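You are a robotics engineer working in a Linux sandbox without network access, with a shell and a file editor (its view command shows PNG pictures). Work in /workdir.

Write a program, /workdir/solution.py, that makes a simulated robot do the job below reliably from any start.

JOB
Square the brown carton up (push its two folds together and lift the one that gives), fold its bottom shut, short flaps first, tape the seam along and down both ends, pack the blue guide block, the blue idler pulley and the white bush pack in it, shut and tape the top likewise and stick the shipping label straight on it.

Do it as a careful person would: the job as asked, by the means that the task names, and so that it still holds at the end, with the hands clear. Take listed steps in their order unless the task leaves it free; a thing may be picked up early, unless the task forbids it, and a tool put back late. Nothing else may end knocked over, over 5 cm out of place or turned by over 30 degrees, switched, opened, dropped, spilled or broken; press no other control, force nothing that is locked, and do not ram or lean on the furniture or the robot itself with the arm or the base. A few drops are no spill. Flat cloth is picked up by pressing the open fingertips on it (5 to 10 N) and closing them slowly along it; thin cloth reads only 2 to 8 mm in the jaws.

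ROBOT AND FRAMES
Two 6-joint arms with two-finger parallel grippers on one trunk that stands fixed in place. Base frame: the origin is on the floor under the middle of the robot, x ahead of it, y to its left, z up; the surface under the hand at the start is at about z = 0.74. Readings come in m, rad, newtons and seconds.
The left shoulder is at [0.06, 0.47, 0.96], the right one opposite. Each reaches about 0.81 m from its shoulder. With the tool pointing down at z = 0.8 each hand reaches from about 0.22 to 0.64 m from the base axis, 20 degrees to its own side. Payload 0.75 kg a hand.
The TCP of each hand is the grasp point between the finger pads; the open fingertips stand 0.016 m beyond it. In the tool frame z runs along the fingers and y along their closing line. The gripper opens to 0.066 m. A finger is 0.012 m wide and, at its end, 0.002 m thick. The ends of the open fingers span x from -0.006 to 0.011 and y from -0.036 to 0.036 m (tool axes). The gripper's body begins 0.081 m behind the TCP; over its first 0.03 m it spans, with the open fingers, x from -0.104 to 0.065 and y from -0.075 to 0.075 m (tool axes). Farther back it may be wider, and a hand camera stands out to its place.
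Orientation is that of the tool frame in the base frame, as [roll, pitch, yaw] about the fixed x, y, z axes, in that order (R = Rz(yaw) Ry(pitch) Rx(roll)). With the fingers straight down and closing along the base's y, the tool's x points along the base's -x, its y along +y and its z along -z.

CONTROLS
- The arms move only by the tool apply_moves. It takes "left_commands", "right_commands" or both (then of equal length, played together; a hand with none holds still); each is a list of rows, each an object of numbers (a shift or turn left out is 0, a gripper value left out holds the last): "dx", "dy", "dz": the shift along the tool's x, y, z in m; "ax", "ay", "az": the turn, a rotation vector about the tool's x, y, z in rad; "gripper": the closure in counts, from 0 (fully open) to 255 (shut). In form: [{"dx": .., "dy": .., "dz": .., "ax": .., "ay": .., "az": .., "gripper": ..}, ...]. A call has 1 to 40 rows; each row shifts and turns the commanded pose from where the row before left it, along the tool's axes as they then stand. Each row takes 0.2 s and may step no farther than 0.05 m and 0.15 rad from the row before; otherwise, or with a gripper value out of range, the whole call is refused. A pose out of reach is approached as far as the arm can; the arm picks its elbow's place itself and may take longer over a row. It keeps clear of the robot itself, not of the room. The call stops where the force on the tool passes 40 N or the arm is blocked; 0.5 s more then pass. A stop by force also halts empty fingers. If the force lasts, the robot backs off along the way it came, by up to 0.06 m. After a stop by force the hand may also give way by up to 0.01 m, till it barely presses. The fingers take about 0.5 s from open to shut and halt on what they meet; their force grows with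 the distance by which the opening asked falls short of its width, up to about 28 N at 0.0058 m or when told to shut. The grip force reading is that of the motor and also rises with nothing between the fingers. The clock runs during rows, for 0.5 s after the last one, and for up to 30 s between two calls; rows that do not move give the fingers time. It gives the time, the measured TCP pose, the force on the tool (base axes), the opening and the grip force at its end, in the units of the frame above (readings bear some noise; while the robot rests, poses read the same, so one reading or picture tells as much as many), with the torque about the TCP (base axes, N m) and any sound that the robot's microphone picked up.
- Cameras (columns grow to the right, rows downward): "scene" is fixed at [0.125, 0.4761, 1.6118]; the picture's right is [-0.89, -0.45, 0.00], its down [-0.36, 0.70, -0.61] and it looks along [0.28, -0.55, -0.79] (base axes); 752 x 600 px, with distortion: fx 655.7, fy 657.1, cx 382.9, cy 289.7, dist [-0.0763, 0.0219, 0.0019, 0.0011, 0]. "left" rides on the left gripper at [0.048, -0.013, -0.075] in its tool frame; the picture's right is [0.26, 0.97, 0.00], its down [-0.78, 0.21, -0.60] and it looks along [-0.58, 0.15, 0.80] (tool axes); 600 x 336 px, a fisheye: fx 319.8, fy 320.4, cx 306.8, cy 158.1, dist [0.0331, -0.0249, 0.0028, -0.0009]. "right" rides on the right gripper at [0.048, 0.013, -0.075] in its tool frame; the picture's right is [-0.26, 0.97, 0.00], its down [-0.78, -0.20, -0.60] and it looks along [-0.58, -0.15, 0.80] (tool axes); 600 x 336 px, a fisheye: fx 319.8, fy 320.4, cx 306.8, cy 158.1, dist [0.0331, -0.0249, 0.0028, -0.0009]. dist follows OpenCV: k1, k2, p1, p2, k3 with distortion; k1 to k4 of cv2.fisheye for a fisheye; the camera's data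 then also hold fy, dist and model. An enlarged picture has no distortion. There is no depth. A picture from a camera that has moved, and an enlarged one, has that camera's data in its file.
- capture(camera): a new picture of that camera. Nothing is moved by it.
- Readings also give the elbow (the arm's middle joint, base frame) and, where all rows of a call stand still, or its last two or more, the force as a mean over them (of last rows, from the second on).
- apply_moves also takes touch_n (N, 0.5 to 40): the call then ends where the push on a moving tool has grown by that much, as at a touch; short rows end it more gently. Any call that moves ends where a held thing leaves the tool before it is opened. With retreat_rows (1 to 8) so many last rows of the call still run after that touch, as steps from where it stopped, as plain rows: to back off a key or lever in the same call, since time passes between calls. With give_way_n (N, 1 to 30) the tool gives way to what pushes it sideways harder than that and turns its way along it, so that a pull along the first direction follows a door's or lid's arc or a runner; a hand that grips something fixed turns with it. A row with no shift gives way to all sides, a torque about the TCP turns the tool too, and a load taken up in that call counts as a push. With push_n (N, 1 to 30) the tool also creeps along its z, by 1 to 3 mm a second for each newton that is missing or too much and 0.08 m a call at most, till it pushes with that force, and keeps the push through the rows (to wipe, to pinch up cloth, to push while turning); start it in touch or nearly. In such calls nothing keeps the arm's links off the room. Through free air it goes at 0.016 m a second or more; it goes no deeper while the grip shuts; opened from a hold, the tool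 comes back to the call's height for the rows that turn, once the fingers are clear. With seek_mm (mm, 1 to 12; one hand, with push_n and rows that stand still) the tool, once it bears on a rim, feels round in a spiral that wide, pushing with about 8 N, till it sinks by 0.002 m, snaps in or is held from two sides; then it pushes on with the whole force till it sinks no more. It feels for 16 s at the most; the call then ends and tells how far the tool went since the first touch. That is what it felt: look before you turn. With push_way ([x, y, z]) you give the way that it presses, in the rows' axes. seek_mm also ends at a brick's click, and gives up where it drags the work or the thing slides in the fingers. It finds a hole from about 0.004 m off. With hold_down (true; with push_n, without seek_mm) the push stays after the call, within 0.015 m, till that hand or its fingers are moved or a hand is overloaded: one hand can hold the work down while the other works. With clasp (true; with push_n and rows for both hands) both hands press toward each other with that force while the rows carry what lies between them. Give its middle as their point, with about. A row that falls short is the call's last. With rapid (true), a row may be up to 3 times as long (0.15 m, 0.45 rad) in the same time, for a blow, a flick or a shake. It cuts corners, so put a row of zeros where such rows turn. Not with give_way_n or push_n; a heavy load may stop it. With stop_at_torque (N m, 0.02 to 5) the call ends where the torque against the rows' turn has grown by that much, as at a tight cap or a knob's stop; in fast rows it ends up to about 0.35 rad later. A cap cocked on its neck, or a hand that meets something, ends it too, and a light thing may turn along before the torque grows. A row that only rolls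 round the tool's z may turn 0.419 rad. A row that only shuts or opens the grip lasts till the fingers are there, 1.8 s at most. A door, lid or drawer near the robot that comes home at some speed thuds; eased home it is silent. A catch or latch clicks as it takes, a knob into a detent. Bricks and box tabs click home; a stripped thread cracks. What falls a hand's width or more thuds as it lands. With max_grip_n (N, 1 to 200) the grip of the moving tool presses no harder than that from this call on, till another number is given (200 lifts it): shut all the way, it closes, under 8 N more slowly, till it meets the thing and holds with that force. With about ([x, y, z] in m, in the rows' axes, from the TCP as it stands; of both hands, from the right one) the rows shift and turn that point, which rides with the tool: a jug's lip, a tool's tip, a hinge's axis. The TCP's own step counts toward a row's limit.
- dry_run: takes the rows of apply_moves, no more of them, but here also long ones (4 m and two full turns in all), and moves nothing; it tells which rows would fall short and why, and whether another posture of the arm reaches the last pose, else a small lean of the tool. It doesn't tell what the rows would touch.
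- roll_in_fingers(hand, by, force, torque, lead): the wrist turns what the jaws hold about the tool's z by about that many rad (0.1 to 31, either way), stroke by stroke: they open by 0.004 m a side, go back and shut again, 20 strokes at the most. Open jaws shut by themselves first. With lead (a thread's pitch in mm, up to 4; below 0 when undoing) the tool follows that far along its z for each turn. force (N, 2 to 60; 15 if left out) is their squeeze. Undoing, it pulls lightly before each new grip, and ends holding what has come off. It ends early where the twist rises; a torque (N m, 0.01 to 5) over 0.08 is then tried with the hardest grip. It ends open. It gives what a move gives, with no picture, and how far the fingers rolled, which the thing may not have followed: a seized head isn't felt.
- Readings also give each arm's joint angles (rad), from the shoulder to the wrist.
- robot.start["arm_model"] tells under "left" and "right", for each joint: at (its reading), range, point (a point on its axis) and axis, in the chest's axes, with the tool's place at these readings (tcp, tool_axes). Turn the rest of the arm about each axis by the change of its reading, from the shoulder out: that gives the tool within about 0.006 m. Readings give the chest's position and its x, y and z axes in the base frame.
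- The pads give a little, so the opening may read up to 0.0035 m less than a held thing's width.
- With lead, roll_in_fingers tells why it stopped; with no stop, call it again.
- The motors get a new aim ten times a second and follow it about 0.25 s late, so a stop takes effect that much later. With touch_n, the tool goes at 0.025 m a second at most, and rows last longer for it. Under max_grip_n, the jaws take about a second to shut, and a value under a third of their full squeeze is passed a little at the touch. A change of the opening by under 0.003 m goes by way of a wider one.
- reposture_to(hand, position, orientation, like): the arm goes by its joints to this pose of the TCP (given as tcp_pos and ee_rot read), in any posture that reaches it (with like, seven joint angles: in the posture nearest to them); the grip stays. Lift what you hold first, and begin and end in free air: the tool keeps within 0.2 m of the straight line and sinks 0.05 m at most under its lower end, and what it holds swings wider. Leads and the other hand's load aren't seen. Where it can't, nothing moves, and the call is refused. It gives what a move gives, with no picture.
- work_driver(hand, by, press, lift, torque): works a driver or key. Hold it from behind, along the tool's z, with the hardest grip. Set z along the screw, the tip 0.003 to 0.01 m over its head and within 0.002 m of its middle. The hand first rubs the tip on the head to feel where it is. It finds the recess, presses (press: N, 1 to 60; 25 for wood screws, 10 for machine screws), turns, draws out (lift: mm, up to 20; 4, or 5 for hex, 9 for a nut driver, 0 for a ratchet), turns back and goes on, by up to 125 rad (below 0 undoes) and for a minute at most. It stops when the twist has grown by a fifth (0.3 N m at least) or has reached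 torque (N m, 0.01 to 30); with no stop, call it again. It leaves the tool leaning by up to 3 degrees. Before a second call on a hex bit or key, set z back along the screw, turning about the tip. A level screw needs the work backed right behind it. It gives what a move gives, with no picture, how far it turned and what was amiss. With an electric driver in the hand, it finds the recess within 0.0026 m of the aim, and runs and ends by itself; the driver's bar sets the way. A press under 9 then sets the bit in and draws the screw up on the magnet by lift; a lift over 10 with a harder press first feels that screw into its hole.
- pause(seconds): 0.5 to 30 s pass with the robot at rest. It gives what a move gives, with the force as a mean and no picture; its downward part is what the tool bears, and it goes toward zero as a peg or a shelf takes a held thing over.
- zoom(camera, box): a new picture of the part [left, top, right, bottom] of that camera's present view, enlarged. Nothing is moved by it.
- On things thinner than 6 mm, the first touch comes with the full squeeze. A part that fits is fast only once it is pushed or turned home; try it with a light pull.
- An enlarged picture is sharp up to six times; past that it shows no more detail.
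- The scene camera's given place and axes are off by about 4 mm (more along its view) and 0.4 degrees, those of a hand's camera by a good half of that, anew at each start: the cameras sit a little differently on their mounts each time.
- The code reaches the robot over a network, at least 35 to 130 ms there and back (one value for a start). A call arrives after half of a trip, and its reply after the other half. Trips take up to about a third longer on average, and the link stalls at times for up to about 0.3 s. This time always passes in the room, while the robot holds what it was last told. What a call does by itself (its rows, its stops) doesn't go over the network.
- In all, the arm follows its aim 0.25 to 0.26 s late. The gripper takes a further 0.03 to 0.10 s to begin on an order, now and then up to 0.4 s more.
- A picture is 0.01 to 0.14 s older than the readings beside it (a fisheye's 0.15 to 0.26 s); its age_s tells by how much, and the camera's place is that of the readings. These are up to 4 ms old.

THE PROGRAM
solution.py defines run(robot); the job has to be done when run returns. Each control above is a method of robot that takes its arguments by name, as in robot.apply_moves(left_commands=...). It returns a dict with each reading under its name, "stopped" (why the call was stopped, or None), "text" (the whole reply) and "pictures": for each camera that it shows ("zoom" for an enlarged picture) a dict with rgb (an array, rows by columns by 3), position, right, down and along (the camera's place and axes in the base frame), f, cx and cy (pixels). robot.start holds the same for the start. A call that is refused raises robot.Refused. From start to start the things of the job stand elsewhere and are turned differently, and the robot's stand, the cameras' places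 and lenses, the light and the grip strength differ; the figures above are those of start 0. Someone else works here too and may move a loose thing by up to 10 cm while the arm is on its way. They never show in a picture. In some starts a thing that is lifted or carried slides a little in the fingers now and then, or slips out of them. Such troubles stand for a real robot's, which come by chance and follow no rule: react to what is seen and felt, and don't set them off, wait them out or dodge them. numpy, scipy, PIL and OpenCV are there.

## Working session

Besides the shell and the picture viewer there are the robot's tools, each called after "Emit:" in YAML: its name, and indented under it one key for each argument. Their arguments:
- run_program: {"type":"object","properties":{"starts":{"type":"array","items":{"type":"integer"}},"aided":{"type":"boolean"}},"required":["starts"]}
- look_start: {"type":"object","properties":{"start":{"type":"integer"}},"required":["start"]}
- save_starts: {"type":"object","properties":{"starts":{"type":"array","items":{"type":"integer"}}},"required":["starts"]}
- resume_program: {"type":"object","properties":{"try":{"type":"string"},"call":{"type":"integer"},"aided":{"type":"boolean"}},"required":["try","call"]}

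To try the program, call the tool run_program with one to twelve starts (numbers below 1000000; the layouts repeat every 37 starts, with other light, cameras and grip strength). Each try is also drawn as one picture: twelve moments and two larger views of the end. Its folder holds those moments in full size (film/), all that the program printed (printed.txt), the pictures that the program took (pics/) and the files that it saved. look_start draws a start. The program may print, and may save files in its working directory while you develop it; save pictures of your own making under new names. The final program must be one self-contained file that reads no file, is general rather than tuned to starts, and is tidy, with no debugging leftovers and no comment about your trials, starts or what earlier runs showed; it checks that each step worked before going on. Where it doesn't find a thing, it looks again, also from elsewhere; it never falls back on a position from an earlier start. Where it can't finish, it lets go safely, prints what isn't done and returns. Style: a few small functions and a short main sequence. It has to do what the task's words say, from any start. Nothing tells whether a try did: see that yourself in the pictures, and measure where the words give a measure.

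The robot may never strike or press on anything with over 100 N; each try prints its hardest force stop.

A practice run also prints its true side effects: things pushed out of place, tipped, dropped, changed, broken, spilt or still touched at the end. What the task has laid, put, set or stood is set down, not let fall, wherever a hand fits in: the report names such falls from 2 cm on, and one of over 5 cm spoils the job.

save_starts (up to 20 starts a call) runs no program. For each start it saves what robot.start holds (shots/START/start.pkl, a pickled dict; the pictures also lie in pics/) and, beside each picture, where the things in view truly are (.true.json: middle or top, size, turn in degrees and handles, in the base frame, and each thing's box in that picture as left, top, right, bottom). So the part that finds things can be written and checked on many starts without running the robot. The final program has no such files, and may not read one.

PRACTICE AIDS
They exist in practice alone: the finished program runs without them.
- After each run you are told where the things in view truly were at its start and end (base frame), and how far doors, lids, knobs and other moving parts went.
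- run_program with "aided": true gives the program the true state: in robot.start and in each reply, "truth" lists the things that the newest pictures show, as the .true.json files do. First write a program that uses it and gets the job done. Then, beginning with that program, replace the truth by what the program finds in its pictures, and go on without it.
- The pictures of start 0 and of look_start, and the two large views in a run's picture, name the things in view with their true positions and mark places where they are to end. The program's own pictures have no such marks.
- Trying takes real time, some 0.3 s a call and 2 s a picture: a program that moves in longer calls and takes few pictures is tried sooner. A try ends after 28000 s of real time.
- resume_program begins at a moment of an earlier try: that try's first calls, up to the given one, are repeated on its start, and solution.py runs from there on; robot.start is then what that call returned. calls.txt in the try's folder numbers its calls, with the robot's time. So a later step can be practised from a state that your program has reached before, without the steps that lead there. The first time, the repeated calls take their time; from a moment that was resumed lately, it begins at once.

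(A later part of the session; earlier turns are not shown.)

```bash
cd /workdir && sed -n '495,556p' runs/138_start181/calls.txt | cut -c1-220; cat src/h_tape.py; cat src/z_main.py; python3 mont.py tmp/a.png 3 0.8 runs/138_start181/pics/{545_left,567_right,570_scene,573_right,576_right,586_scene}.png
```

```text
495 1162.6 s pause
496 1162.7 s capture
497 1166.9 s apply_moves
498 1169.1 s apply_moves
499 1171.8 s apply_moves
500 1175.7 s apply_moves
501 1178.0 s apply_moves
502 1186.6 s apply_moves
503 1188.1 s apply_moves
504 1189.2 s pause
505 1189.3 s capture
506 1194.9 s apply_moves
507 1195.6 s apply_moves
508 1197.6 s apply_moves
509 1201.3 s apply_moves
510 1202.1 s apply_moves
511 1204.0 s apply_moves
512 1210.2 s apply_moves
513 1210.9 s apply_moves
514 1214.3 s apply_moves
515 1218.0 s apply_moves
516 1218.8 s apply_moves
517 1223.5 s apply_moves
518 1226.1 s apply_moves
519 1228.0 s apply_moves
520 1232.8 s apply_moves
521 1236.6 s apply_moves
522 1243.5 s apply_moves
523 1246.4 s apply_moves
524 1251.2 s apply_moves
525 1252.4 s pause
526 1252.4 s capture
527 1255.7 s apply_moves
528 1256.8 s pause
529 1256.8 s capture
530 1261.2 s apply_moves
531 1262.5 s pause
532 1262.5 s capture
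533 1264.3 s apply_moves
534 1265.5 s pause
535 1265.5 s capture
536 1269.0 s apply_moves
537 1270.1 s pause
538 1270.2 s capture
539 1274.5 s apply_moves
540 1275.7 s pause
541 1275.7 s capture
542 1279.9 s apply_moves
543 1282.1 s apply_moves
544 1283.2 s pause
545 1283.3 s capture
546 1286.7 s apply_moves
547 1287.9 s pause
548 1287.9 s capture
549 1291.5 s apply_moves
550 1292.7 s pause
551 1292.7 s capture
552 1297.2 s apply_moves
553 1298.3 s pause
554 1298.3 s capture
555 1302.7 s apply_moves
# ------------------------------------------------------------------ taping

ROLLER_RADIUS, HANDLE_END = 0.013, vec(-0.18, -0.027, 0.029)
SHOWN = -0.135, 0.045, 95
TAPE_LEG = np.linspace(0.005, 0.045, 12)


def rolling(hold, place, top, along, up, slant, forwards=0, down=0):
    """The gun with its roller by the seam, slanted up from the seam's direction and pressed on."""
    axes = place.axes @ turn(X, slant) @ np.column_stack([-Y, Z, -X])
    return gun_pose(hold, place.at(0, along, top + up), axes, place.axes @ (0, forwards, -down))


def tape_ways(hold, place, top):
    """For the right end, the top and the left end: the gun's way there, its way along, and which way it presses."""
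    edge, lift = HALF_LENGTH + CARD, ROLLER_RADIUS
    end = edge + lift
    faces = (([(-end - 0.03, 0.02, 148), (-end - 0.02, -0.042, 148), (-end, -0.042, 148, 8)],
              [(-end, 0.008, 150, 8), (-end, 0.034, 145, 4)], Y),
             ([(-0.1, 0.03, 115), (-0.1, lift, 98, 0, 11)], [(-0.04, lift, 88, 0, 11)], -Z),
             ([], [(edge, lift, 80, 0, 11)], -Z),
             ([(end + 0.004, lift, 60), (end + 0.002, -0.01, 38), (end - 0.006, -0.014, 33, -8)],
              [(end - 0.006, -0.068, 33, -8), (end + 0.02, -0.065, 35), (end + 0.07, -0.05, 60), (end + 0.1, 0, 80)], -Y))
    return [([rolling(hold, place, top, *stage) for stage in there], [rolling(hold, place, top, *stage) for stage in along],
             place.axes @ way) for there, along, way in faces]


def pressing_top(arm, place, top, x, y, swing, gap, force):
    """Waypoints that bring the fingertips down on the shut carton."""
    down = Pose(place.at(x, y, top + 0.006), arm.radial(place.at(), 48 + min(swing, 0) / 3, swing), gap, -force * Z, speed=SLOW)
    return within_reach(arm, [down.slack(0.09 * Z), down.slack(0.05 * Z), down.but(0.02 * Z), down])


def seen_hold(bench, place, top):
    """How the gun lies in the right hand, from where the left camera sees its roller over the seam; or None."""
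    def taped(across, low, high):
        patch = cuboid(across, [SHOWN[0]], top + SHOWN[1] + np.arange(low, high, 0.002))
        return view.sample("tape", place.to_world(shifts[:, None] + patch)).mean(axis=1)

    view = bench.look(bench.left)
    shifts = cuboid(np.arange(-0.05, 0.05, 0.001), [0], np.arange(-0.03, 0.03, 0.002))
    band, flank = np.arange(-0.022, 0.023, 0.002), np.arange(0.025, 0.032, 0.002)
    merit = taped(band, -0.01, 0.02) - taped([*flank, *-flank], -0.01, 0.02) - taped(band, -0.022, -0.013)
    if merit.max() < 0.4:
        return None
    across, _, up = shifts[merit.argmax()] - (bench.right.pose.tip - bench.right.aim.tip) @ place.axes
    droop = rotation(-Y * across / (ROLLER - HANDLE_END)[0])
    return Pose(HANDLE_END + droop @ (GUN_HOLD.tip - HANDLE_END) + up * X, droop @ GUN_HOLD.axes)


def roll_tape(bench, faces, aside):
    """Roll the gun over the faces unless it snags or is lost; the left hand steps aside for it half way."""
    left, right = bench.arms

    def follows(way):
        return bench.move({right: way}) and has_gun(right) and (right.aim.tip - right.pose.tip) @ faces[0][2] < 0.03

    for there, along, push in faces:
        if there:
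            right.trim = ZERO
            if not follows(there):
                return
        else:
            bench.move({left: aside})
        bench.bear(right, push)
        if not follows(along):
            return


def run_tape(bench, place, top):
    left, right = bench.arms
    beside, shown = rolling(GUN_HOLD, place, top, -0.19, 0.07, 90), rolling(GUN_HOLD, place, top, *SHOWN)
    astride = pressing_top(left, place, top, 0, 0.07, 15, OPEN, 11)
    aside = pressing_top(left, place, top, 0.065, 0.02, -25, SHUT, 13)
    take_gun(bench)
    bench.travel({left: astride + aside}, TABLE + top + 0.11)
    bench.move({left: astride})
    bench.travel({right: sum((there + along for there, along, _ in tape_ways(GUN_HOLD, place, top)), [beside, shown])}, TABLE)
    bench.move({right: [shown]})
    hold = has_gun(right) and seen_hold(bench, place, top)
    if hold:
        roll_tape(bench, tape_ways(hold, place, top), [astride[1], astride[1].but(gap=SHUT), *aside[1:]])
    above = rolling(GUN_HOLD, place, top, np.clip(place.to_local(right.aim.tip)[1], -0.18, 0.18), 0.07, 90)
    bench.move({right: [above.but(place.axes @ (-0.02, 0, 0))]})
    bench.move({left: [left.aim.slack(0.05 * Z), aside[0].but(place.axes @ (0.1, 0.04, 0), speed=FAST)]})
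    bench.fold_up(left)
    bench.move({right: [beside.but(speed=0.12)]})


def view_of_end(bench, arm, place, height):
    """A view of the carton's end wall on the arm's side, at this height."""
    target = place.at(0, arm.side * HALF_LENGTH, height)
    for out, up, across, roll in itertools.product((0.14, 0.1), (0.15, 0.2, 0.26), (0, -0.06, -0.12, 0.06), (0, 40, -40, 90, -90)):
        pose = eye_pose(arm, target + place.axes @ (across, arm.side * out, up), target, roll)
        if pose.tip[2] > bench.headroom - 0.01 and arm.reaches(pose):
            bench.travel({arm: [pose]}, HIGH)
            view = bench.look(arm)
            bench.fold_up(arm)
            return view
    raise Failed("the end of the carton cannot be looked at")


def tape_signs(view, place, alongs, heights):
    """How much warmer in colour, or more glossy, the middle of a face is than the card to both sides; over 1 on tape."""
    def excess(tone):
        values = view.sample(tone, place.to_world(cuboid((-0.012, 0.012, -0.05, 0.05), alongs, heights))).reshape(2, 2, -1)
        return values[0].max(axis=0) - values[1].max(axis=0)

    return np.maximum(excess("warm") / 0.08, excess("light") / 0.15)


def shows_tape(view, place, alongs, heights):
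    return np.mean(tape_signs(view, place, alongs, heights) > 1) > 0.7


def is_taped(bench, arm, place, top, leg):
    """Whether tape runs along the arm's half of the seam and, without a gap, this far down that end."""
    view, end = view_of_end(bench, arm, place, top - 0.03), arm.side * (HALF_LENGTH + CARD)
    signs = tape_signs(view, place, [end], top - np.arange(0.02, leg, 0.001))
    return (shows_tape(view, place, np.linspace(end / 3, end, 16), [top]) and shows_tape(view, place, [end], top - TAPE_LEG)
            and signs.min() > np.median(signs) / 2)


def tape_seam(bench, top):
    place = placed(bench, STATION, top, LONG_IN)
    for leg in 0.046, 0.043, 0.035, 0.03, 0.025, 0.025:
        run_tape(bench, place, top)
        put_gun(bench, GUN_PARK)
        place = placed(bench, STATION, top, FLAPS_DOWN)
        if all(is_taped(bench, arm, place, top, leg) for arm in bench.arms):
            return
    raise Failed("the tape does not stick")
# ------------------------------------------------------------------ the job

def return_gun(bench):
    carton = bench.places[FLAT.name].to_world(bench.carton.corners)
    home = bench.gun_home.clear_of(carton, GUN.corners, 0.02, (0, -0.025))
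    places = (home.towards(GUN_PARK, share) for share in np.linspace(0, 1, 11))
    put_gun(bench, next((place for place in places if gun_grasp(bench.right, place)), GUN_PARK))


def let_go(bench):
    """Put down whatever the hands hold and take them clear of the table."""
    for needed, action in ((holds(bench), lambda: set_aside(bench)), (has_gun(bench.right), lambda: lay_gun(bench, GUN_PARK)),
                           (True, lambda: bench.fold_up(*bench.arms))):
        for arm in bench.arms:
            arm.aim_here()
        if needed:
            with contextlib.suppress(Failed, bench.robot.Refused):
                action()


STEPS = [("find the carton", calibrate),
         ("find the other things", survey),
         ("make room", make_room),
         ("square the carton up", square_up),
         ("stand it on end", stand_on_end),
         ("fold the short bottom flaps", close_short, BOTTOM_UP),
         ("fold the long bottom flaps", close_long, BOTTOM_UP),
         ("tape the bottom", tape_seam, BOTTOM_UP),
         ("turn the carton over", turn_over),
         *((f"pack the {thing.name}", pack, thing) for thing in GOODS),
         ("fold the short top flaps", close_short, UPRIGHT),
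         ("fold the long top flaps", close_long, UPRIGHT),
         ("tape the top", tape_seam, UPRIGHT),
         ("stick the label on", stick_label),
         ("put the tape gun back", return_gun)]


def accomplish(bench, name, step, *arguments):
    """Take a step, and once more with free hands if it fails; say whether it worked."""
    for _ in range(2):
        try:
            step(bench, *arguments)
            return True
        except (Failed, bench.robot.Refused) as trouble:
            print(f"Could not {name}: {trouble}.")
            let_go(bench)
    return False


def run(robot):
    bench = Bench(robot)
    for done, step in enumerate(STEPS):
        if not accomplish(bench, *step):
            print(f"Not done: {', '.join(name for name, *_ in STEPS[done:])}.")
            return
    let_go(bench)
```

View /workdir/tmp/a.png

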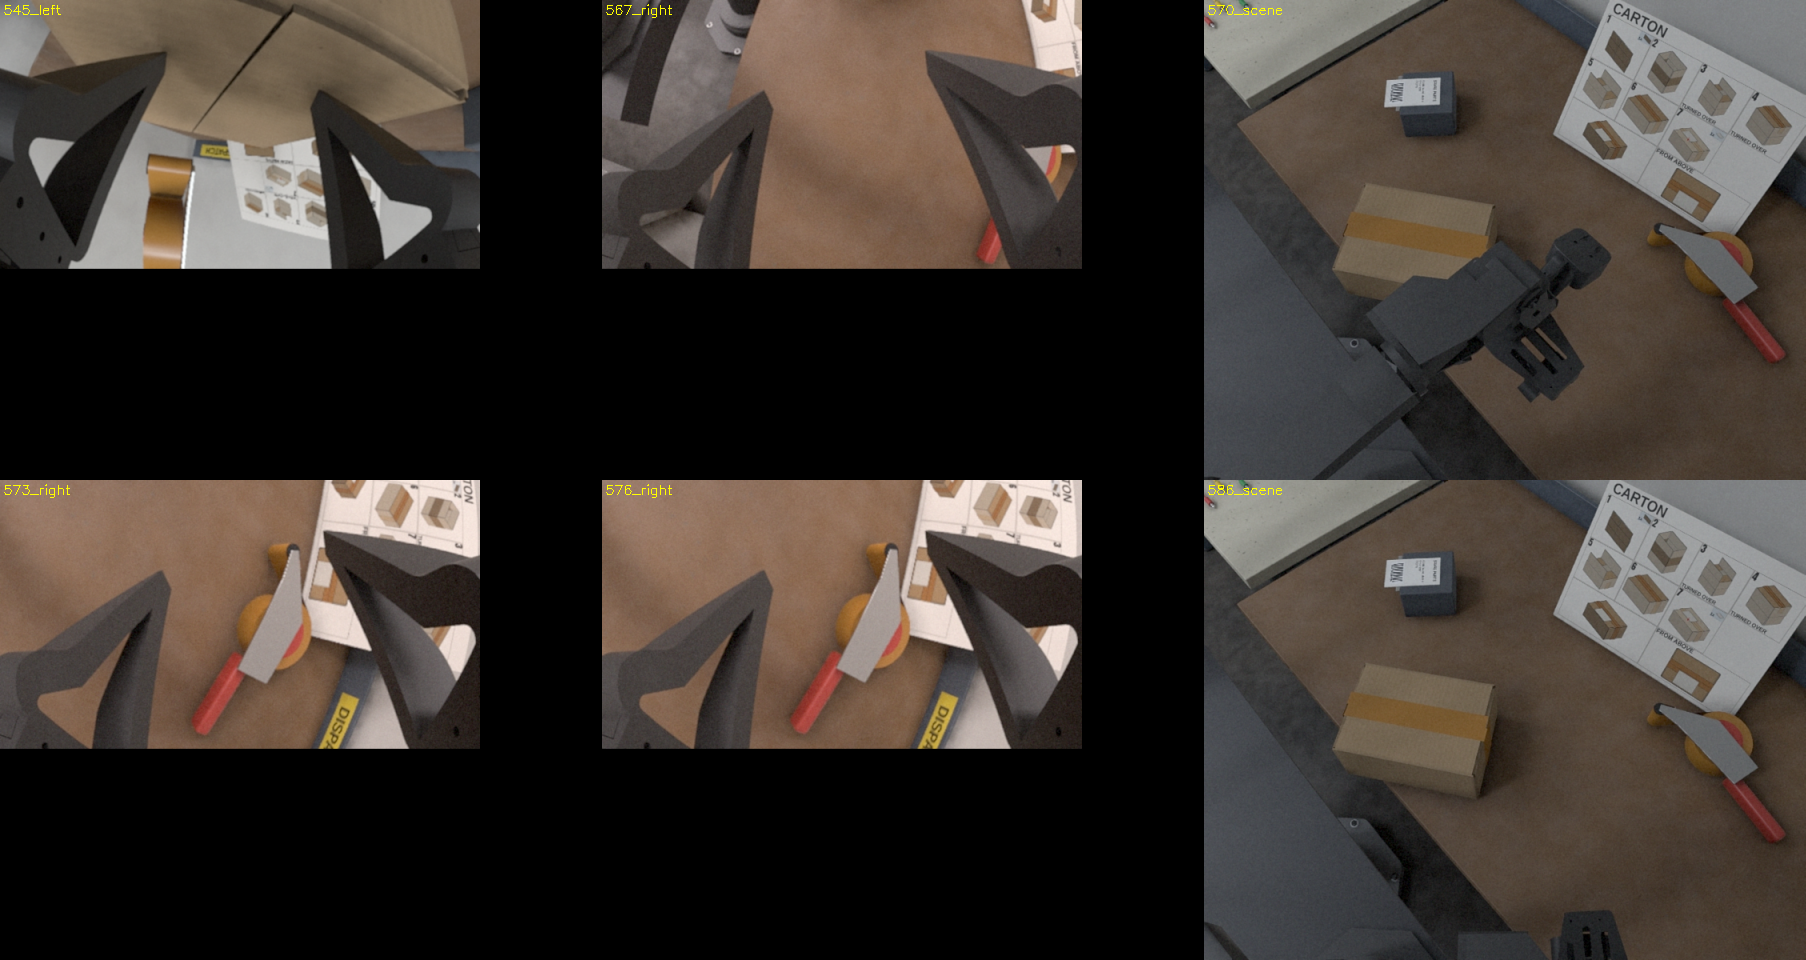

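```bash
cd /workdir && cat build.py | head -80; cat src/a_core.py
```

```text
"""build.py final | lib | [run_dir step] [stop=step] [x=func]: writes sol.py and solution.py (x: function of extra.py run at the end)"""
import sys,glob
src='\n\n'.join(open(f).read() for f in sorted(glob.glob('/workdir/src/*.py')))
open('/workdir/sol.py','w').write(src)
a=[x for x in sys.argv[1:] if '=' not in x]; o=dict(x.split('=') for x in sys.argv[1:] if '=' in x)
if a==['lib']: sys.exit()
if a!=['final']:
    if a:
        o['step']=a[-1]; o['resume']=[]
        for d in a[:-1]:
            for f in sorted(glob.glob(f'/workdir/runs/{d}/state/{a[-1]}@*.pkl') or glob.glob(f'/workdir/runs/{d}_*/state/{a[-1]}@*.pkl')):
                o['resume'].append(f); print('try',f.split('/')[-3],'call',int(f.split('@')[1][:-4]))
    src=f"import sys; sys.path.insert(0,'/workdir')\nimport hook\nhook.OPT={o!r}\nrun=hook.run\n"
open('/workdir/solution.py','w').write(src)
"""Erect, tape, pack, close and label a carton with two soft arms.

Lengths are in metres, forces in newtons, joint angles in radians and all other
angles in degrees. The arms are springs, so a force is exerted by aiming beyond
the point of contact by as much as the joints give under that force.
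"""
import contextlib
import itertools
import re
from typing import NamedTuple

import cv2
import numpy as np
from scipy.ndimage import map_coordinates
from scipy.optimize import least_squares
from scipy.spatial import ConvexHull
from scipy.spatial.transform import Rotation


class Failed(Exception):
    """A step cannot be finished."""


# ------------------------------------------------------------------ geometry

X, Y, Z = np.eye(3)
ZERO = np.zeros(3)
TABLE = 0.74


def vec(*numbers):
    return np.array(numbers, float)


def norm(v):
    return np.linalg.norm(v, axis=-1)


def unit(v):
    return v / norm(v)[..., None]


def sin(angle):
    return np.sin(np.radians(angle))


def cos(angle):
    return np.cos(np.radians(angle))


def wrap(angle, period=360):
    return (angle + period / 2) % period - period / 2


def bearing(v):
    return np.degrees(np.arctan2(v[1], v[0]))


def rotation(vector):
    return cv2.Rodrigues(np.asarray(vector, float))[0]


def rotation_vector(matrix):
    return Rotation.from_matrix(matrix).as_rotvec()


def turn(axis, angle):
    return rotation(axis * np.radians(angle))


def pointing(heading, dip, roll=0):
    """Tool axes with the fingers dipped below a heading; at roll 0 the camera is underneath."""
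    return turn(Z, heading) @ turn(Y, 90 + dip) @ turn(Z, roll)


def frame(z, towards_x):
    y = unit(np.cross(z, towards_x))
    return np.column_stack([np.cross(y, unit(z)), y, unit(z)])


def cuboid(xs, ys, zs):
    return np.array(list(itertools.product(xs, ys, zs)), float)


def cylinder(x, y, radius, zs):
    return np.array([(x + radius * cos(a), y + radius * sin(a), z) for a in range(0, 360, 18) for z in zs])


def clearance(points, solids):
    """The least distance of the points from any of the convex solids."""
    return min(((points @ faces[:, :3].T + faces[:, 3]).max(axis=1).min()
                for faces in (ConvexHull(solid).equations for solid in solids)), default=1.0)


def gap_between(one, other):
    """The distance between the footprints of two convex solids; below zero where they overlap."""
    angles = np.arange(0, 360, 3)
    ways = np.array([cos(angles), sin(angles), 0 * angles])
    return ((one @ ways).min(axis=0) - (other @ ways).max(axis=0)).max()


class Place(NamedTuple):
    """A frame that stands on the table."""
    x: float
    y: float
    yaw: float

    @property
    def axes(self):
        return turn(Z, self.yaw)

    def at(self, x=0.0, y=0.0, z=0.0):
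        return self.to_world(vec(x, y, z))

    def shifted(self, x, y):
        return Place(*self.at(x, y)[:2], self.yaw)

    def to_world(self, points):
        return points @ self.axes.T + (self.x, self.y, TABLE)

    def to_local(self, points):
        return (points - (self.x, self.y, TABLE)) @ self.axes

    def is_near(self, other, distance, angle):
        return norm(self.at() - other.at()) < distance and abs(wrap(self.yaw - other.yaw)) < angle

    def clear_of(self, solid, corners, room, shift):
        """The place, moved by as much of a shift as gives a thing with these corners room beside the solid."""
        options = [self.shifted(*(share * vec(*shift))) for share in np.linspace(0, 1, 7)]
        return next((place for place in options if gap_between(place.to_world(corners), solid) > room), options[-1])

    def towards(self, other, share):
        return Place(*(self + share * vec(other.x - self.x, other.y - self.y, wrap(other.yaw - self.yaw))))


# ------------------------------------------------------------------ the arms

UPPER_ARM, ELBOW_CRANK, FOREARM, HAND = np.hypot(0.3, 0.06), np.arctan2(0.06, 0.3), 0.3, 0.2158
TIP_BEYOND_TCP, STRAIGHT_WRIST, ACROSS_CHEST = 0.016, 0.14, 1.7
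JOINT_LOW = vec(-3.054, -1.815, 0.46, -3.054, -1.832, -3.054)
JOINT_HIGH = vec(3.054, 1.221, 3.106, 3.054, 2.199, 3.054)
STIFFNESS = vec(78, 265, 200, 100, 250, 10.4)
FRICTION = vec(0.002, 0.011, 0.007, 0.003, 0.003, 0.003)
SAG = vec(0, 0.007, 0.005, 0, 0, 0)
HAND_BODY = np.vstack([cuboid((-0.02, 0.02), np.linspace(-0.075, 0.075, 7), (-0.094, -0.119)),
                       cuboid((-0.104, -0.08, -0.055), (-0.022, 0.022), (-0.121, -0.156)),
                       cuboid([0.065], (-0.03, 0.03), [-0.085])])
STAND_FRONT, STAND_TOP = 0.19, 0.86
OPEN, SHUT = 0.066, 0.0
FAST, SLOW, CREEP = 0.18, 0.07, 0.035
ROW_TIME, ROW_SHIFT, ROW_TURN, ROWS_PER_CALL = 0.2, 0.046, 0.14, 40


class Pose(NamedTuple):
    """A waypoint: fingertips, tool axes, jaw opening, the force and moment to exert, and the speed."""
    tip: np.ndarray
    axes: np.ndarray
    gap: float = None
    push: np.ndarray = ZERO
    twist: np.ndarray = ZERO
    speed: float = FAST

    def but(self, shift=ZERO, **changes):
        return self._replace(tip=self.tip + shift, **changes)

    def slack(self, shift=ZERO, **changes):
        return self.but(shift, push=ZERO, twist=ZERO, **changes)

    def backed(self, distance, **changes):
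        return self.slack(-distance * self.axes[:, 2], **changes)

    def towards(self, goal, share):
        swing = rotation(share * rotation_vector(self.axes.T @ goal.axes))
        return Pose(self.tip + share * (goal.tip - self.tip), self.axes @ swing,
                    self.gap if goal.gap is None else goal.gap,
                    self.push + share * (goal.push - self.push), self.twist + share * (goal.twist - self.twist))

    def to_world(self, points):
        return self.tip + points @ self.axes.T

    def meets_stand(self):
        return any(x < STAND_FRONT and z < STAND_TOP for x, _, z in self.to_world(HAND_BODY))

    def rows_to(self, goal):
        way = max(norm(goal.tip - self.tip), 0.25 * norm(rotation_vector(self.axes.T @ goal.axes)),
                  0.002 * norm(goal.push - self.push))
        return int(way / goal.speed / ROW_TIME) + (1 if goal.gap in (None, self.gap) else 2)


def joint_legs(start, goal):
    """Small steps between two postures: one leg, or the two before and after the wrist bends the other way.

    An arm swings to or from its parking place across the chest only while it is folded.
    """
    first = vec(goal[0], *start[1:]) if abs(start[0]) > ACROSS_CHEST else start
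    last = vec(start[0], *goal[1:]) if abs(goal[0]) > ACROSS_CHEST else goal
    legs = [(start, first, last, goal)]
    if start[4] * goal[4] < 0:
        before, after = (vec(*(first + last)[:4] / 2, np.copysign(0.3, end[4]), (first + last)[5] / 2) for end in (start, goal))
        legs = [(start, first, before), (after, last, goal)]
    return [np.vstack([leg[0], *(np.linspace(a, b, int(norm(b - a) / 0.13) + 2)[1:] for a, b in zip(leg, leg[1:]) if a is not b)])
            for leg in legs]


class Arm:
    """Kinematics of one arm, its latest readings and what it was last told."""

    def __init__(self, name, side, reply):
        self.name, self.side = name, side
        self.shoulder = vec(0.06, 0.47 * side, 0.96)
        self.joint_error = np.zeros(6)
        self.camera_error = np.zeros(6)
        self.sent_gap = OPEN
        self.read(reply)
        self.forget_aim()

    def read(self, reply):
        self.read_joints = self.mirror * np.delete(reply[self.name + "_joint angles"], 2)
        self.read_tcp = np.array(reply[self.name + "_tcp_pos"])
        self.read_axes = Rotation.from_euler("xyz", reply[self.name + "_ee_rot"]).as_matrix()
        self.gap = reply[self.name + "_opening"]
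        self.force = np.array(reply[self.name + "_force"])

    @property
    def mirror(self):
        return vec(-self.side, 1, 1, -self.side, 1, -self.side)

    @property
    def joints(self):
        return self.read_joints + self.joint_error

    @property
    def pose(self):
        return self.forward(self.joints)

    def forget_sent(self):
        """After a stop or a change of posture the robot aims about where it stands."""
        self.sent, self.sent_joints, self.arrivals = Pose(self.read_tcp, self.read_axes), self.read_joints, 0

    def review_sent(self):
        """Rows are relative, so what the robot aims at shows only in where the free arm comes to rest."""
        self.arrivals = min(self.arrivals + 1, 6)
        self.sent = self.sent.towards(self.tcp(self.read_joints - SAG + FRICTION * self.drag), 1 / self.arrivals)

    def forget_aim(self):
        self.forget_sent()
        self.drag = np.zeros(6)
        self.aim_here()

    def aim_here(self):
        self.aim, self.aim_joints, self.trim = self.pose.but(gap=self.sent_gap), self.joints, ZERO

    def skeleton(self, joints):
        """Shoulder, elbow, wrist and fingertips, and the tool axes."""
        upper = rotation(Z * joints[0]) @ rotation(Y * joints[1])
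        fore = upper @ rotation(Y * joints[2])
        axes = fore @ rotation(Z * joints[3]) @ rotation(Y * joints[4]) @ rotation(Z * joints[5])
        links = [self.shoulder, upper @ (0.06, 0, 0.3), FOREARM * fore[:, 2], HAND * axes[:, 2]]
        return np.cumsum(links, axis=0), axes

    def forward(self, joints):
        points, axes = self.skeleton(joints)
        return Pose(points[3], axes)

    def postures(self, pose):
        """Joint angles for the pose with the wrist either way round; none where it is too far."""
        wrist = pose.tip - HAND * pose.axes[:, 2] - self.shoulder
        span = norm(wrist)
        if span > UPPER_ARM + FOREARM - 0.002:
            return []
        waist = np.arctan2(wrist[1], wrist[0])
        lean = (np.arctan2(norm(wrist[:2]), wrist[2]) - ELBOW_CRANK
                - np.arccos((UPPER_ARM ** 2 + span ** 2 - FOREARM ** 2) / (2 * UPPER_ARM * span)))
        elbow = np.pi + ELBOW_CRANK - np.arccos((UPPER_ARM ** 2 + FOREARM ** 2 - span ** 2) / (2 * UPPER_ARM * FOREARM))
        rest = (rotation(Z * waist) @ rotation(Y * (lean + elbow))).T @ pose.axes
        twist, spin = np.arctan2(rest[1, 2], rest[0, 2]), np.arctan2(rest[2, 1], -rest[2, 0])
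        bend = np.arccos(np.clip(rest[2, 2], -1, 1))
        return [vec(waist, lean, elbow, twist, bend, spin),
                vec(waist, lean, elbow, wrap(twist + np.pi, 2 * np.pi), -bend, wrap(spin + np.pi, 2 * np.pi))]

    def inverse(self, pose, near):
        options = [near + wrap(joints - near, 2 * np.pi) for joints in self.postures(pose)]
        return min(options, key=lambda joints: np.abs(joints - near).sum(), default=None)

    def margin(self, joints):
        """How far the joints are from their limits."""
        if joints is None:
            return -1.0
        return min((joints - self.joint_error - JOINT_LOW).min(), (JOINT_HIGH - joints + self.joint_error).min())

    def posture_for(self, poses, bent=STRAIGHT_WRIST):
        """The posture at the first pose from which all the others are reached best, or None."""
        way = [a.towards(b, share) for a, b in zip(poses, poses[1:]) for share in (0.25, 0.5, 0.75, 1)]
        if any(pose.meets_stand() for pose in poses):
            return None
        best, best_score = None, -np.inf
        for first in self.postures(poses[0]):
            joints, margin = first, self.margin(first)
            for pose in way:
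                if margin > 0:
                    joints = self.inverse(pose, joints)
                    margin = -1 if joints is None else min(margin, self.margin(joints), abs(joints[4]) - bent)
            score = min(margin, 0.3) - 0.01 * np.abs(first - self.aim_joints).sum()
            if margin > 0.03 and score > best_score:
                best, best_score = first, score
        return best

    def reaches(self, *poses):
        return self.posture_for(poses) is not None

    def radial(self, point, dip, swing=0, roll=0):
        """Tool axes that point away from the shoulder, the way in which the arm is stiffest."""
        return pointing(bearing(point - self.shoulder) + swing, dip, roll)

    def give(self, joints, pose):
        """How far the joints give when the tool exerts the pose's force and moment."""
        (shoulder, elbow, wrist, tip), axes = self.skeleton(joints)
        hinge, fore = rotation(Z * joints[0]) @ Y, unit(wrist - elbow)
        spindles = np.array([Z, hinge, hinge, fore, rotation(fore * joints[3]) @ hinge, axes[:, 2]])
        levers = tip - np.array([shoulder, shoulder, elbow, wrist, wrist, wrist])
        return np.sum(spindles * (np.cross(levers, pose.push) + pose.twist), axis=1) / STIFFNESS

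    def order(self, pose, joints=None):
        """Take the pose as the next aim; give the joint readings and the opening to ask for."""
        if joints is None:
            joints = self.inverse(pose.but(self.trim), self.aim_joints)
        if self.margin(joints) < min(self.margin(self.joints), 0) - 0.02:
            raise Failed(f"the {self.name} hand cannot reach {pose.tip.round(3)}")
        self.drag = np.clip(self.drag + (joints - self.aim_joints) / 0.004, -1, 1)
        self.aim, self.aim_joints = pose, joints
        asked = joints - self.joint_error - SAG + FRICTION * self.drag + self.give(joints, pose)
        return np.clip(asked, JOINT_LOW + 0.005, JOINT_HIGH - 0.005), pose.gap

    def tcp(self, joints):
        return self.forward(joints).backed(TIP_BEYOND_TCP)

    def rows_needed(self, start, goal):
        for count in itertools.count(int(np.abs(goal - start).max() / 0.25) + 1):
            poses = [self.tcp(joints) for joints in np.linspace(start, goal, count + 1)]
            if all(norm(b.tip - a.tip) < ROW_SHIFT and norm(rotation_vector(a.axes.T @ b.axes)) < ROW_TURN
                   for a, b in zip(poses, poses[1:])):
                return count

    def row(self, joints, gap):
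        """The row of apply_moves that takes the commanded pose on to these joint readings."""
        pose = self.tcp(joints)
        step = np.r_[self.sent.axes.T @ (pose.tip - self.sent.tip), rotation_vector(self.sent.axes.T @ pose.axes)]
        row = dict(zip(("dx", "dy", "dz", "ax", "ay", "az"), step.round(7).tolist()))
        row["gripper"] = float(255 * (1 - gap / OPEN))
        self.sent, self.sent_joints, self.sent_gap = pose, joints, gap
        return row

    def halt_at(self, joints, gap, fell_short):
        """A row out of reach ends a call; the robot goes on aiming at that row, as far as it can."""
        self.row(self.read_joints - SAG + self.give(self.joints, self.aim) if fell_short else joints, gap)
        self.aim, self.aim_joints = self.pose.but(gap=gap, push=self.aim.push, twist=self.aim.twist), self.joints

    def raised(self, joints, height):
        while self.forward(joints).tip[2] < height and joints[1] > -1.5:
            joints = joints - vec(0, 0.01, 0, 0, 0, 0)
        return joints

    def legs_to(self, poses, over):
        """Swing joint by joint to the first pose, with the fingertips above a height on the way."""
        goal = self.posture_for(poses, STRAIGHT_WRIST * self.reaches(*poses))
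        if goal is None:
            raise Failed(f"the {self.name} hand cannot work at {poses[-1].tip.round(3)}")
        legs = [[self.raised(joints, over) for joints in leg] for leg in joint_legs(self.aim_joints, goal)]
        legs[-1].append(goal)
        gap, self.trim = self.aim.gap if poses[0].gap is None else poses[0].gap, ZERO
        return [[self.order(self.forward(joints).but(gap=gap), joints) for joints in leg] for leg in legs]


class Rig:
    """Both arms, moved together. A plan maps each arm that moves to its waypoints."""

    def __init__(self, robot):
        self.robot = robot
        self.left, self.right = self.arms = Arm("left", 1, robot.start), Arm("right", -1, robot.start)
        self.heard = ""

    def other(self, arm):
        return self.right if arm is self.left else self.left

    def call(self, control, **arguments):
        reply = getattr(self.robot, control)(**arguments)
        if "left_tcp_pos" in reply:
            for arm in self.arms:
                arm.read(reply)
        self.heard += str(reply.get("heard", ""))
        return reply

    def ran_on(self, reply, moved):
        """Whether a move ran without a stop. A stop slackens both arms, so a resting one presses anew."""
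        if reply["stopped"]:
            pressing = {arm: [arm.aim] for arm in self.arms if arm not in moved and arm.aim.push.any()}
            for arm in self.arms:
                arm.forget_aim()
            if pressing:
                self.move(pressing)
        return not reply["stopped"]

    def send(self, steps):
        """One call of apply_moves; say whether it ran to its end."""
        reply = self.call("apply_moves", **{arm.name + "_commands": [arm.row(*step) for step in own]
                                            for arm, own in steps.items()})
        short = {key.split()[0]: int(re.search(r"\d+", text)[0]) for key, text in reply.items() if "out of reach" in key}
        if short:
            for arm, own in steps.items():
                arm.halt_at(*own[min(short.values()) - 1], arm.name in short)
        return self.ran_on(reply, steps) and not short

    def play(self, orders):
        """Cut the arms' orders into rows and send them; say whether they ran to the end."""
        steps = {arm: [(arm.sent_joints, arm.sent_gap)] for arm in orders}
        for index in range(max(map(len, orders.values()), default=0)):
            now = {arm: (steps[arm][-1][0], *own[min(index, len(own) - 1)]) for arm, own in orders.items()}
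            count = max(arm.rows_needed(start, joints) for arm, (start, joints, _) in now.items())
            for arm, (start, joints, gap) in now.items():
                steps[arm] += [(between, gap) for between in np.linspace(start, joints, count + 1)[1:]]
        for first in range(1, max(map(len, steps.values()), default=0), ROWS_PER_CALL):
            if not self.send({arm: own[first:first + ROWS_PER_CALL] for arm, own in steps.items()}):
                return False
        for arm in orders:
            arm.aim_joints = arm.inverse(arm.forward(arm.aim_joints), arm.joints)
        return True

    def move(self, plan):
        """Go in straight lines through the waypoints, the arms in step with each other."""
        orders = {arm: [] for arm in plan}
        for index in range(max(map(len, plan.values()))):
            legs = {arm: (arm.aim, poses[min(index, len(poses) - 1)]) for arm, poses in plan.items()}
            count = max(start.rows_to(goal) for start, goal in legs.values())
            for arm, (start, goal) in legs.items():
                orders[arm] += [arm.order(start.towards(goal, (row + 1) / count)) for row in range(count)]
        return self.play(orders)

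    def reposture(self, arm, joints, gap):
        """Go by the joints to these readings; rows cannot take the wrist through straight."""
        pose = arm.tcp(joints)
        try:
            reply = self.call("reposture_to", hand=arm.name, position=pose.tip.tolist(),
                              orientation=Rotation.from_matrix(pose.axes).as_euler("xyz").tolist(),
                              like=np.insert(arm.mirror * joints, 2, 0).tolist())
        except self.robot.Refused:
            return self.play({arm: [(joints, gap)]})
        arm.forget_sent()
        return self.ran_on(reply, [arm])

    def travel(self, plan, over):
        """Go through the air to the first waypoints, in postures that suit the following ones."""
        for _ in range(3):
            legs = {arm: arm.legs_to(poses, over) for arm, poses in plan.items()}
            later = {arm: own[1] for arm, own in legs.items() if own[1:]}
            if self.play({arm: own[0] for arm, own in legs.items()}) and (
                    not later or all(self.reposture(arm, *leg[0]) for arm, leg in later.items()) and self.play(later)):
                for arm in plan:
                    if not plan[arm][0].push.any():
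                        arm.review_sent()
                return
            over += 0.03
        raise Failed("an arm was stopped on its way")

    def perform(self, plan, over):
        self.travel(plan, over)
        return self.move({arm: poses[1:] for arm, poses in plan.items()})

    def settle(self, arm, ways=X + Y):
        """Trim away what the joints' friction leaves between the tool and its aim; say whether the tool is free."""
        for _ in range(3):
            miss = (arm.aim.tip - arm.pose.tip) * ways
            if 0.0015 < norm(miss) < 0.02:
                arm.trim = arm.trim + 0.8 * miss
                self.move({arm: [arm.aim]})
        return norm(arm.aim.tip - arm.pose.tip) < 0.013

    def bear(self, arm, way):
        """Trim the aim along a push to where the tool meets something, so that the force is as meant."""
        arm.trim = np.clip((arm.pose.tip - arm.aim.tip) @ way, -0.014, 0.014) * way
        self.move({arm: [arm.aim]})

    def wait(self, seconds):
        self.call("pause", seconds=seconds)
```

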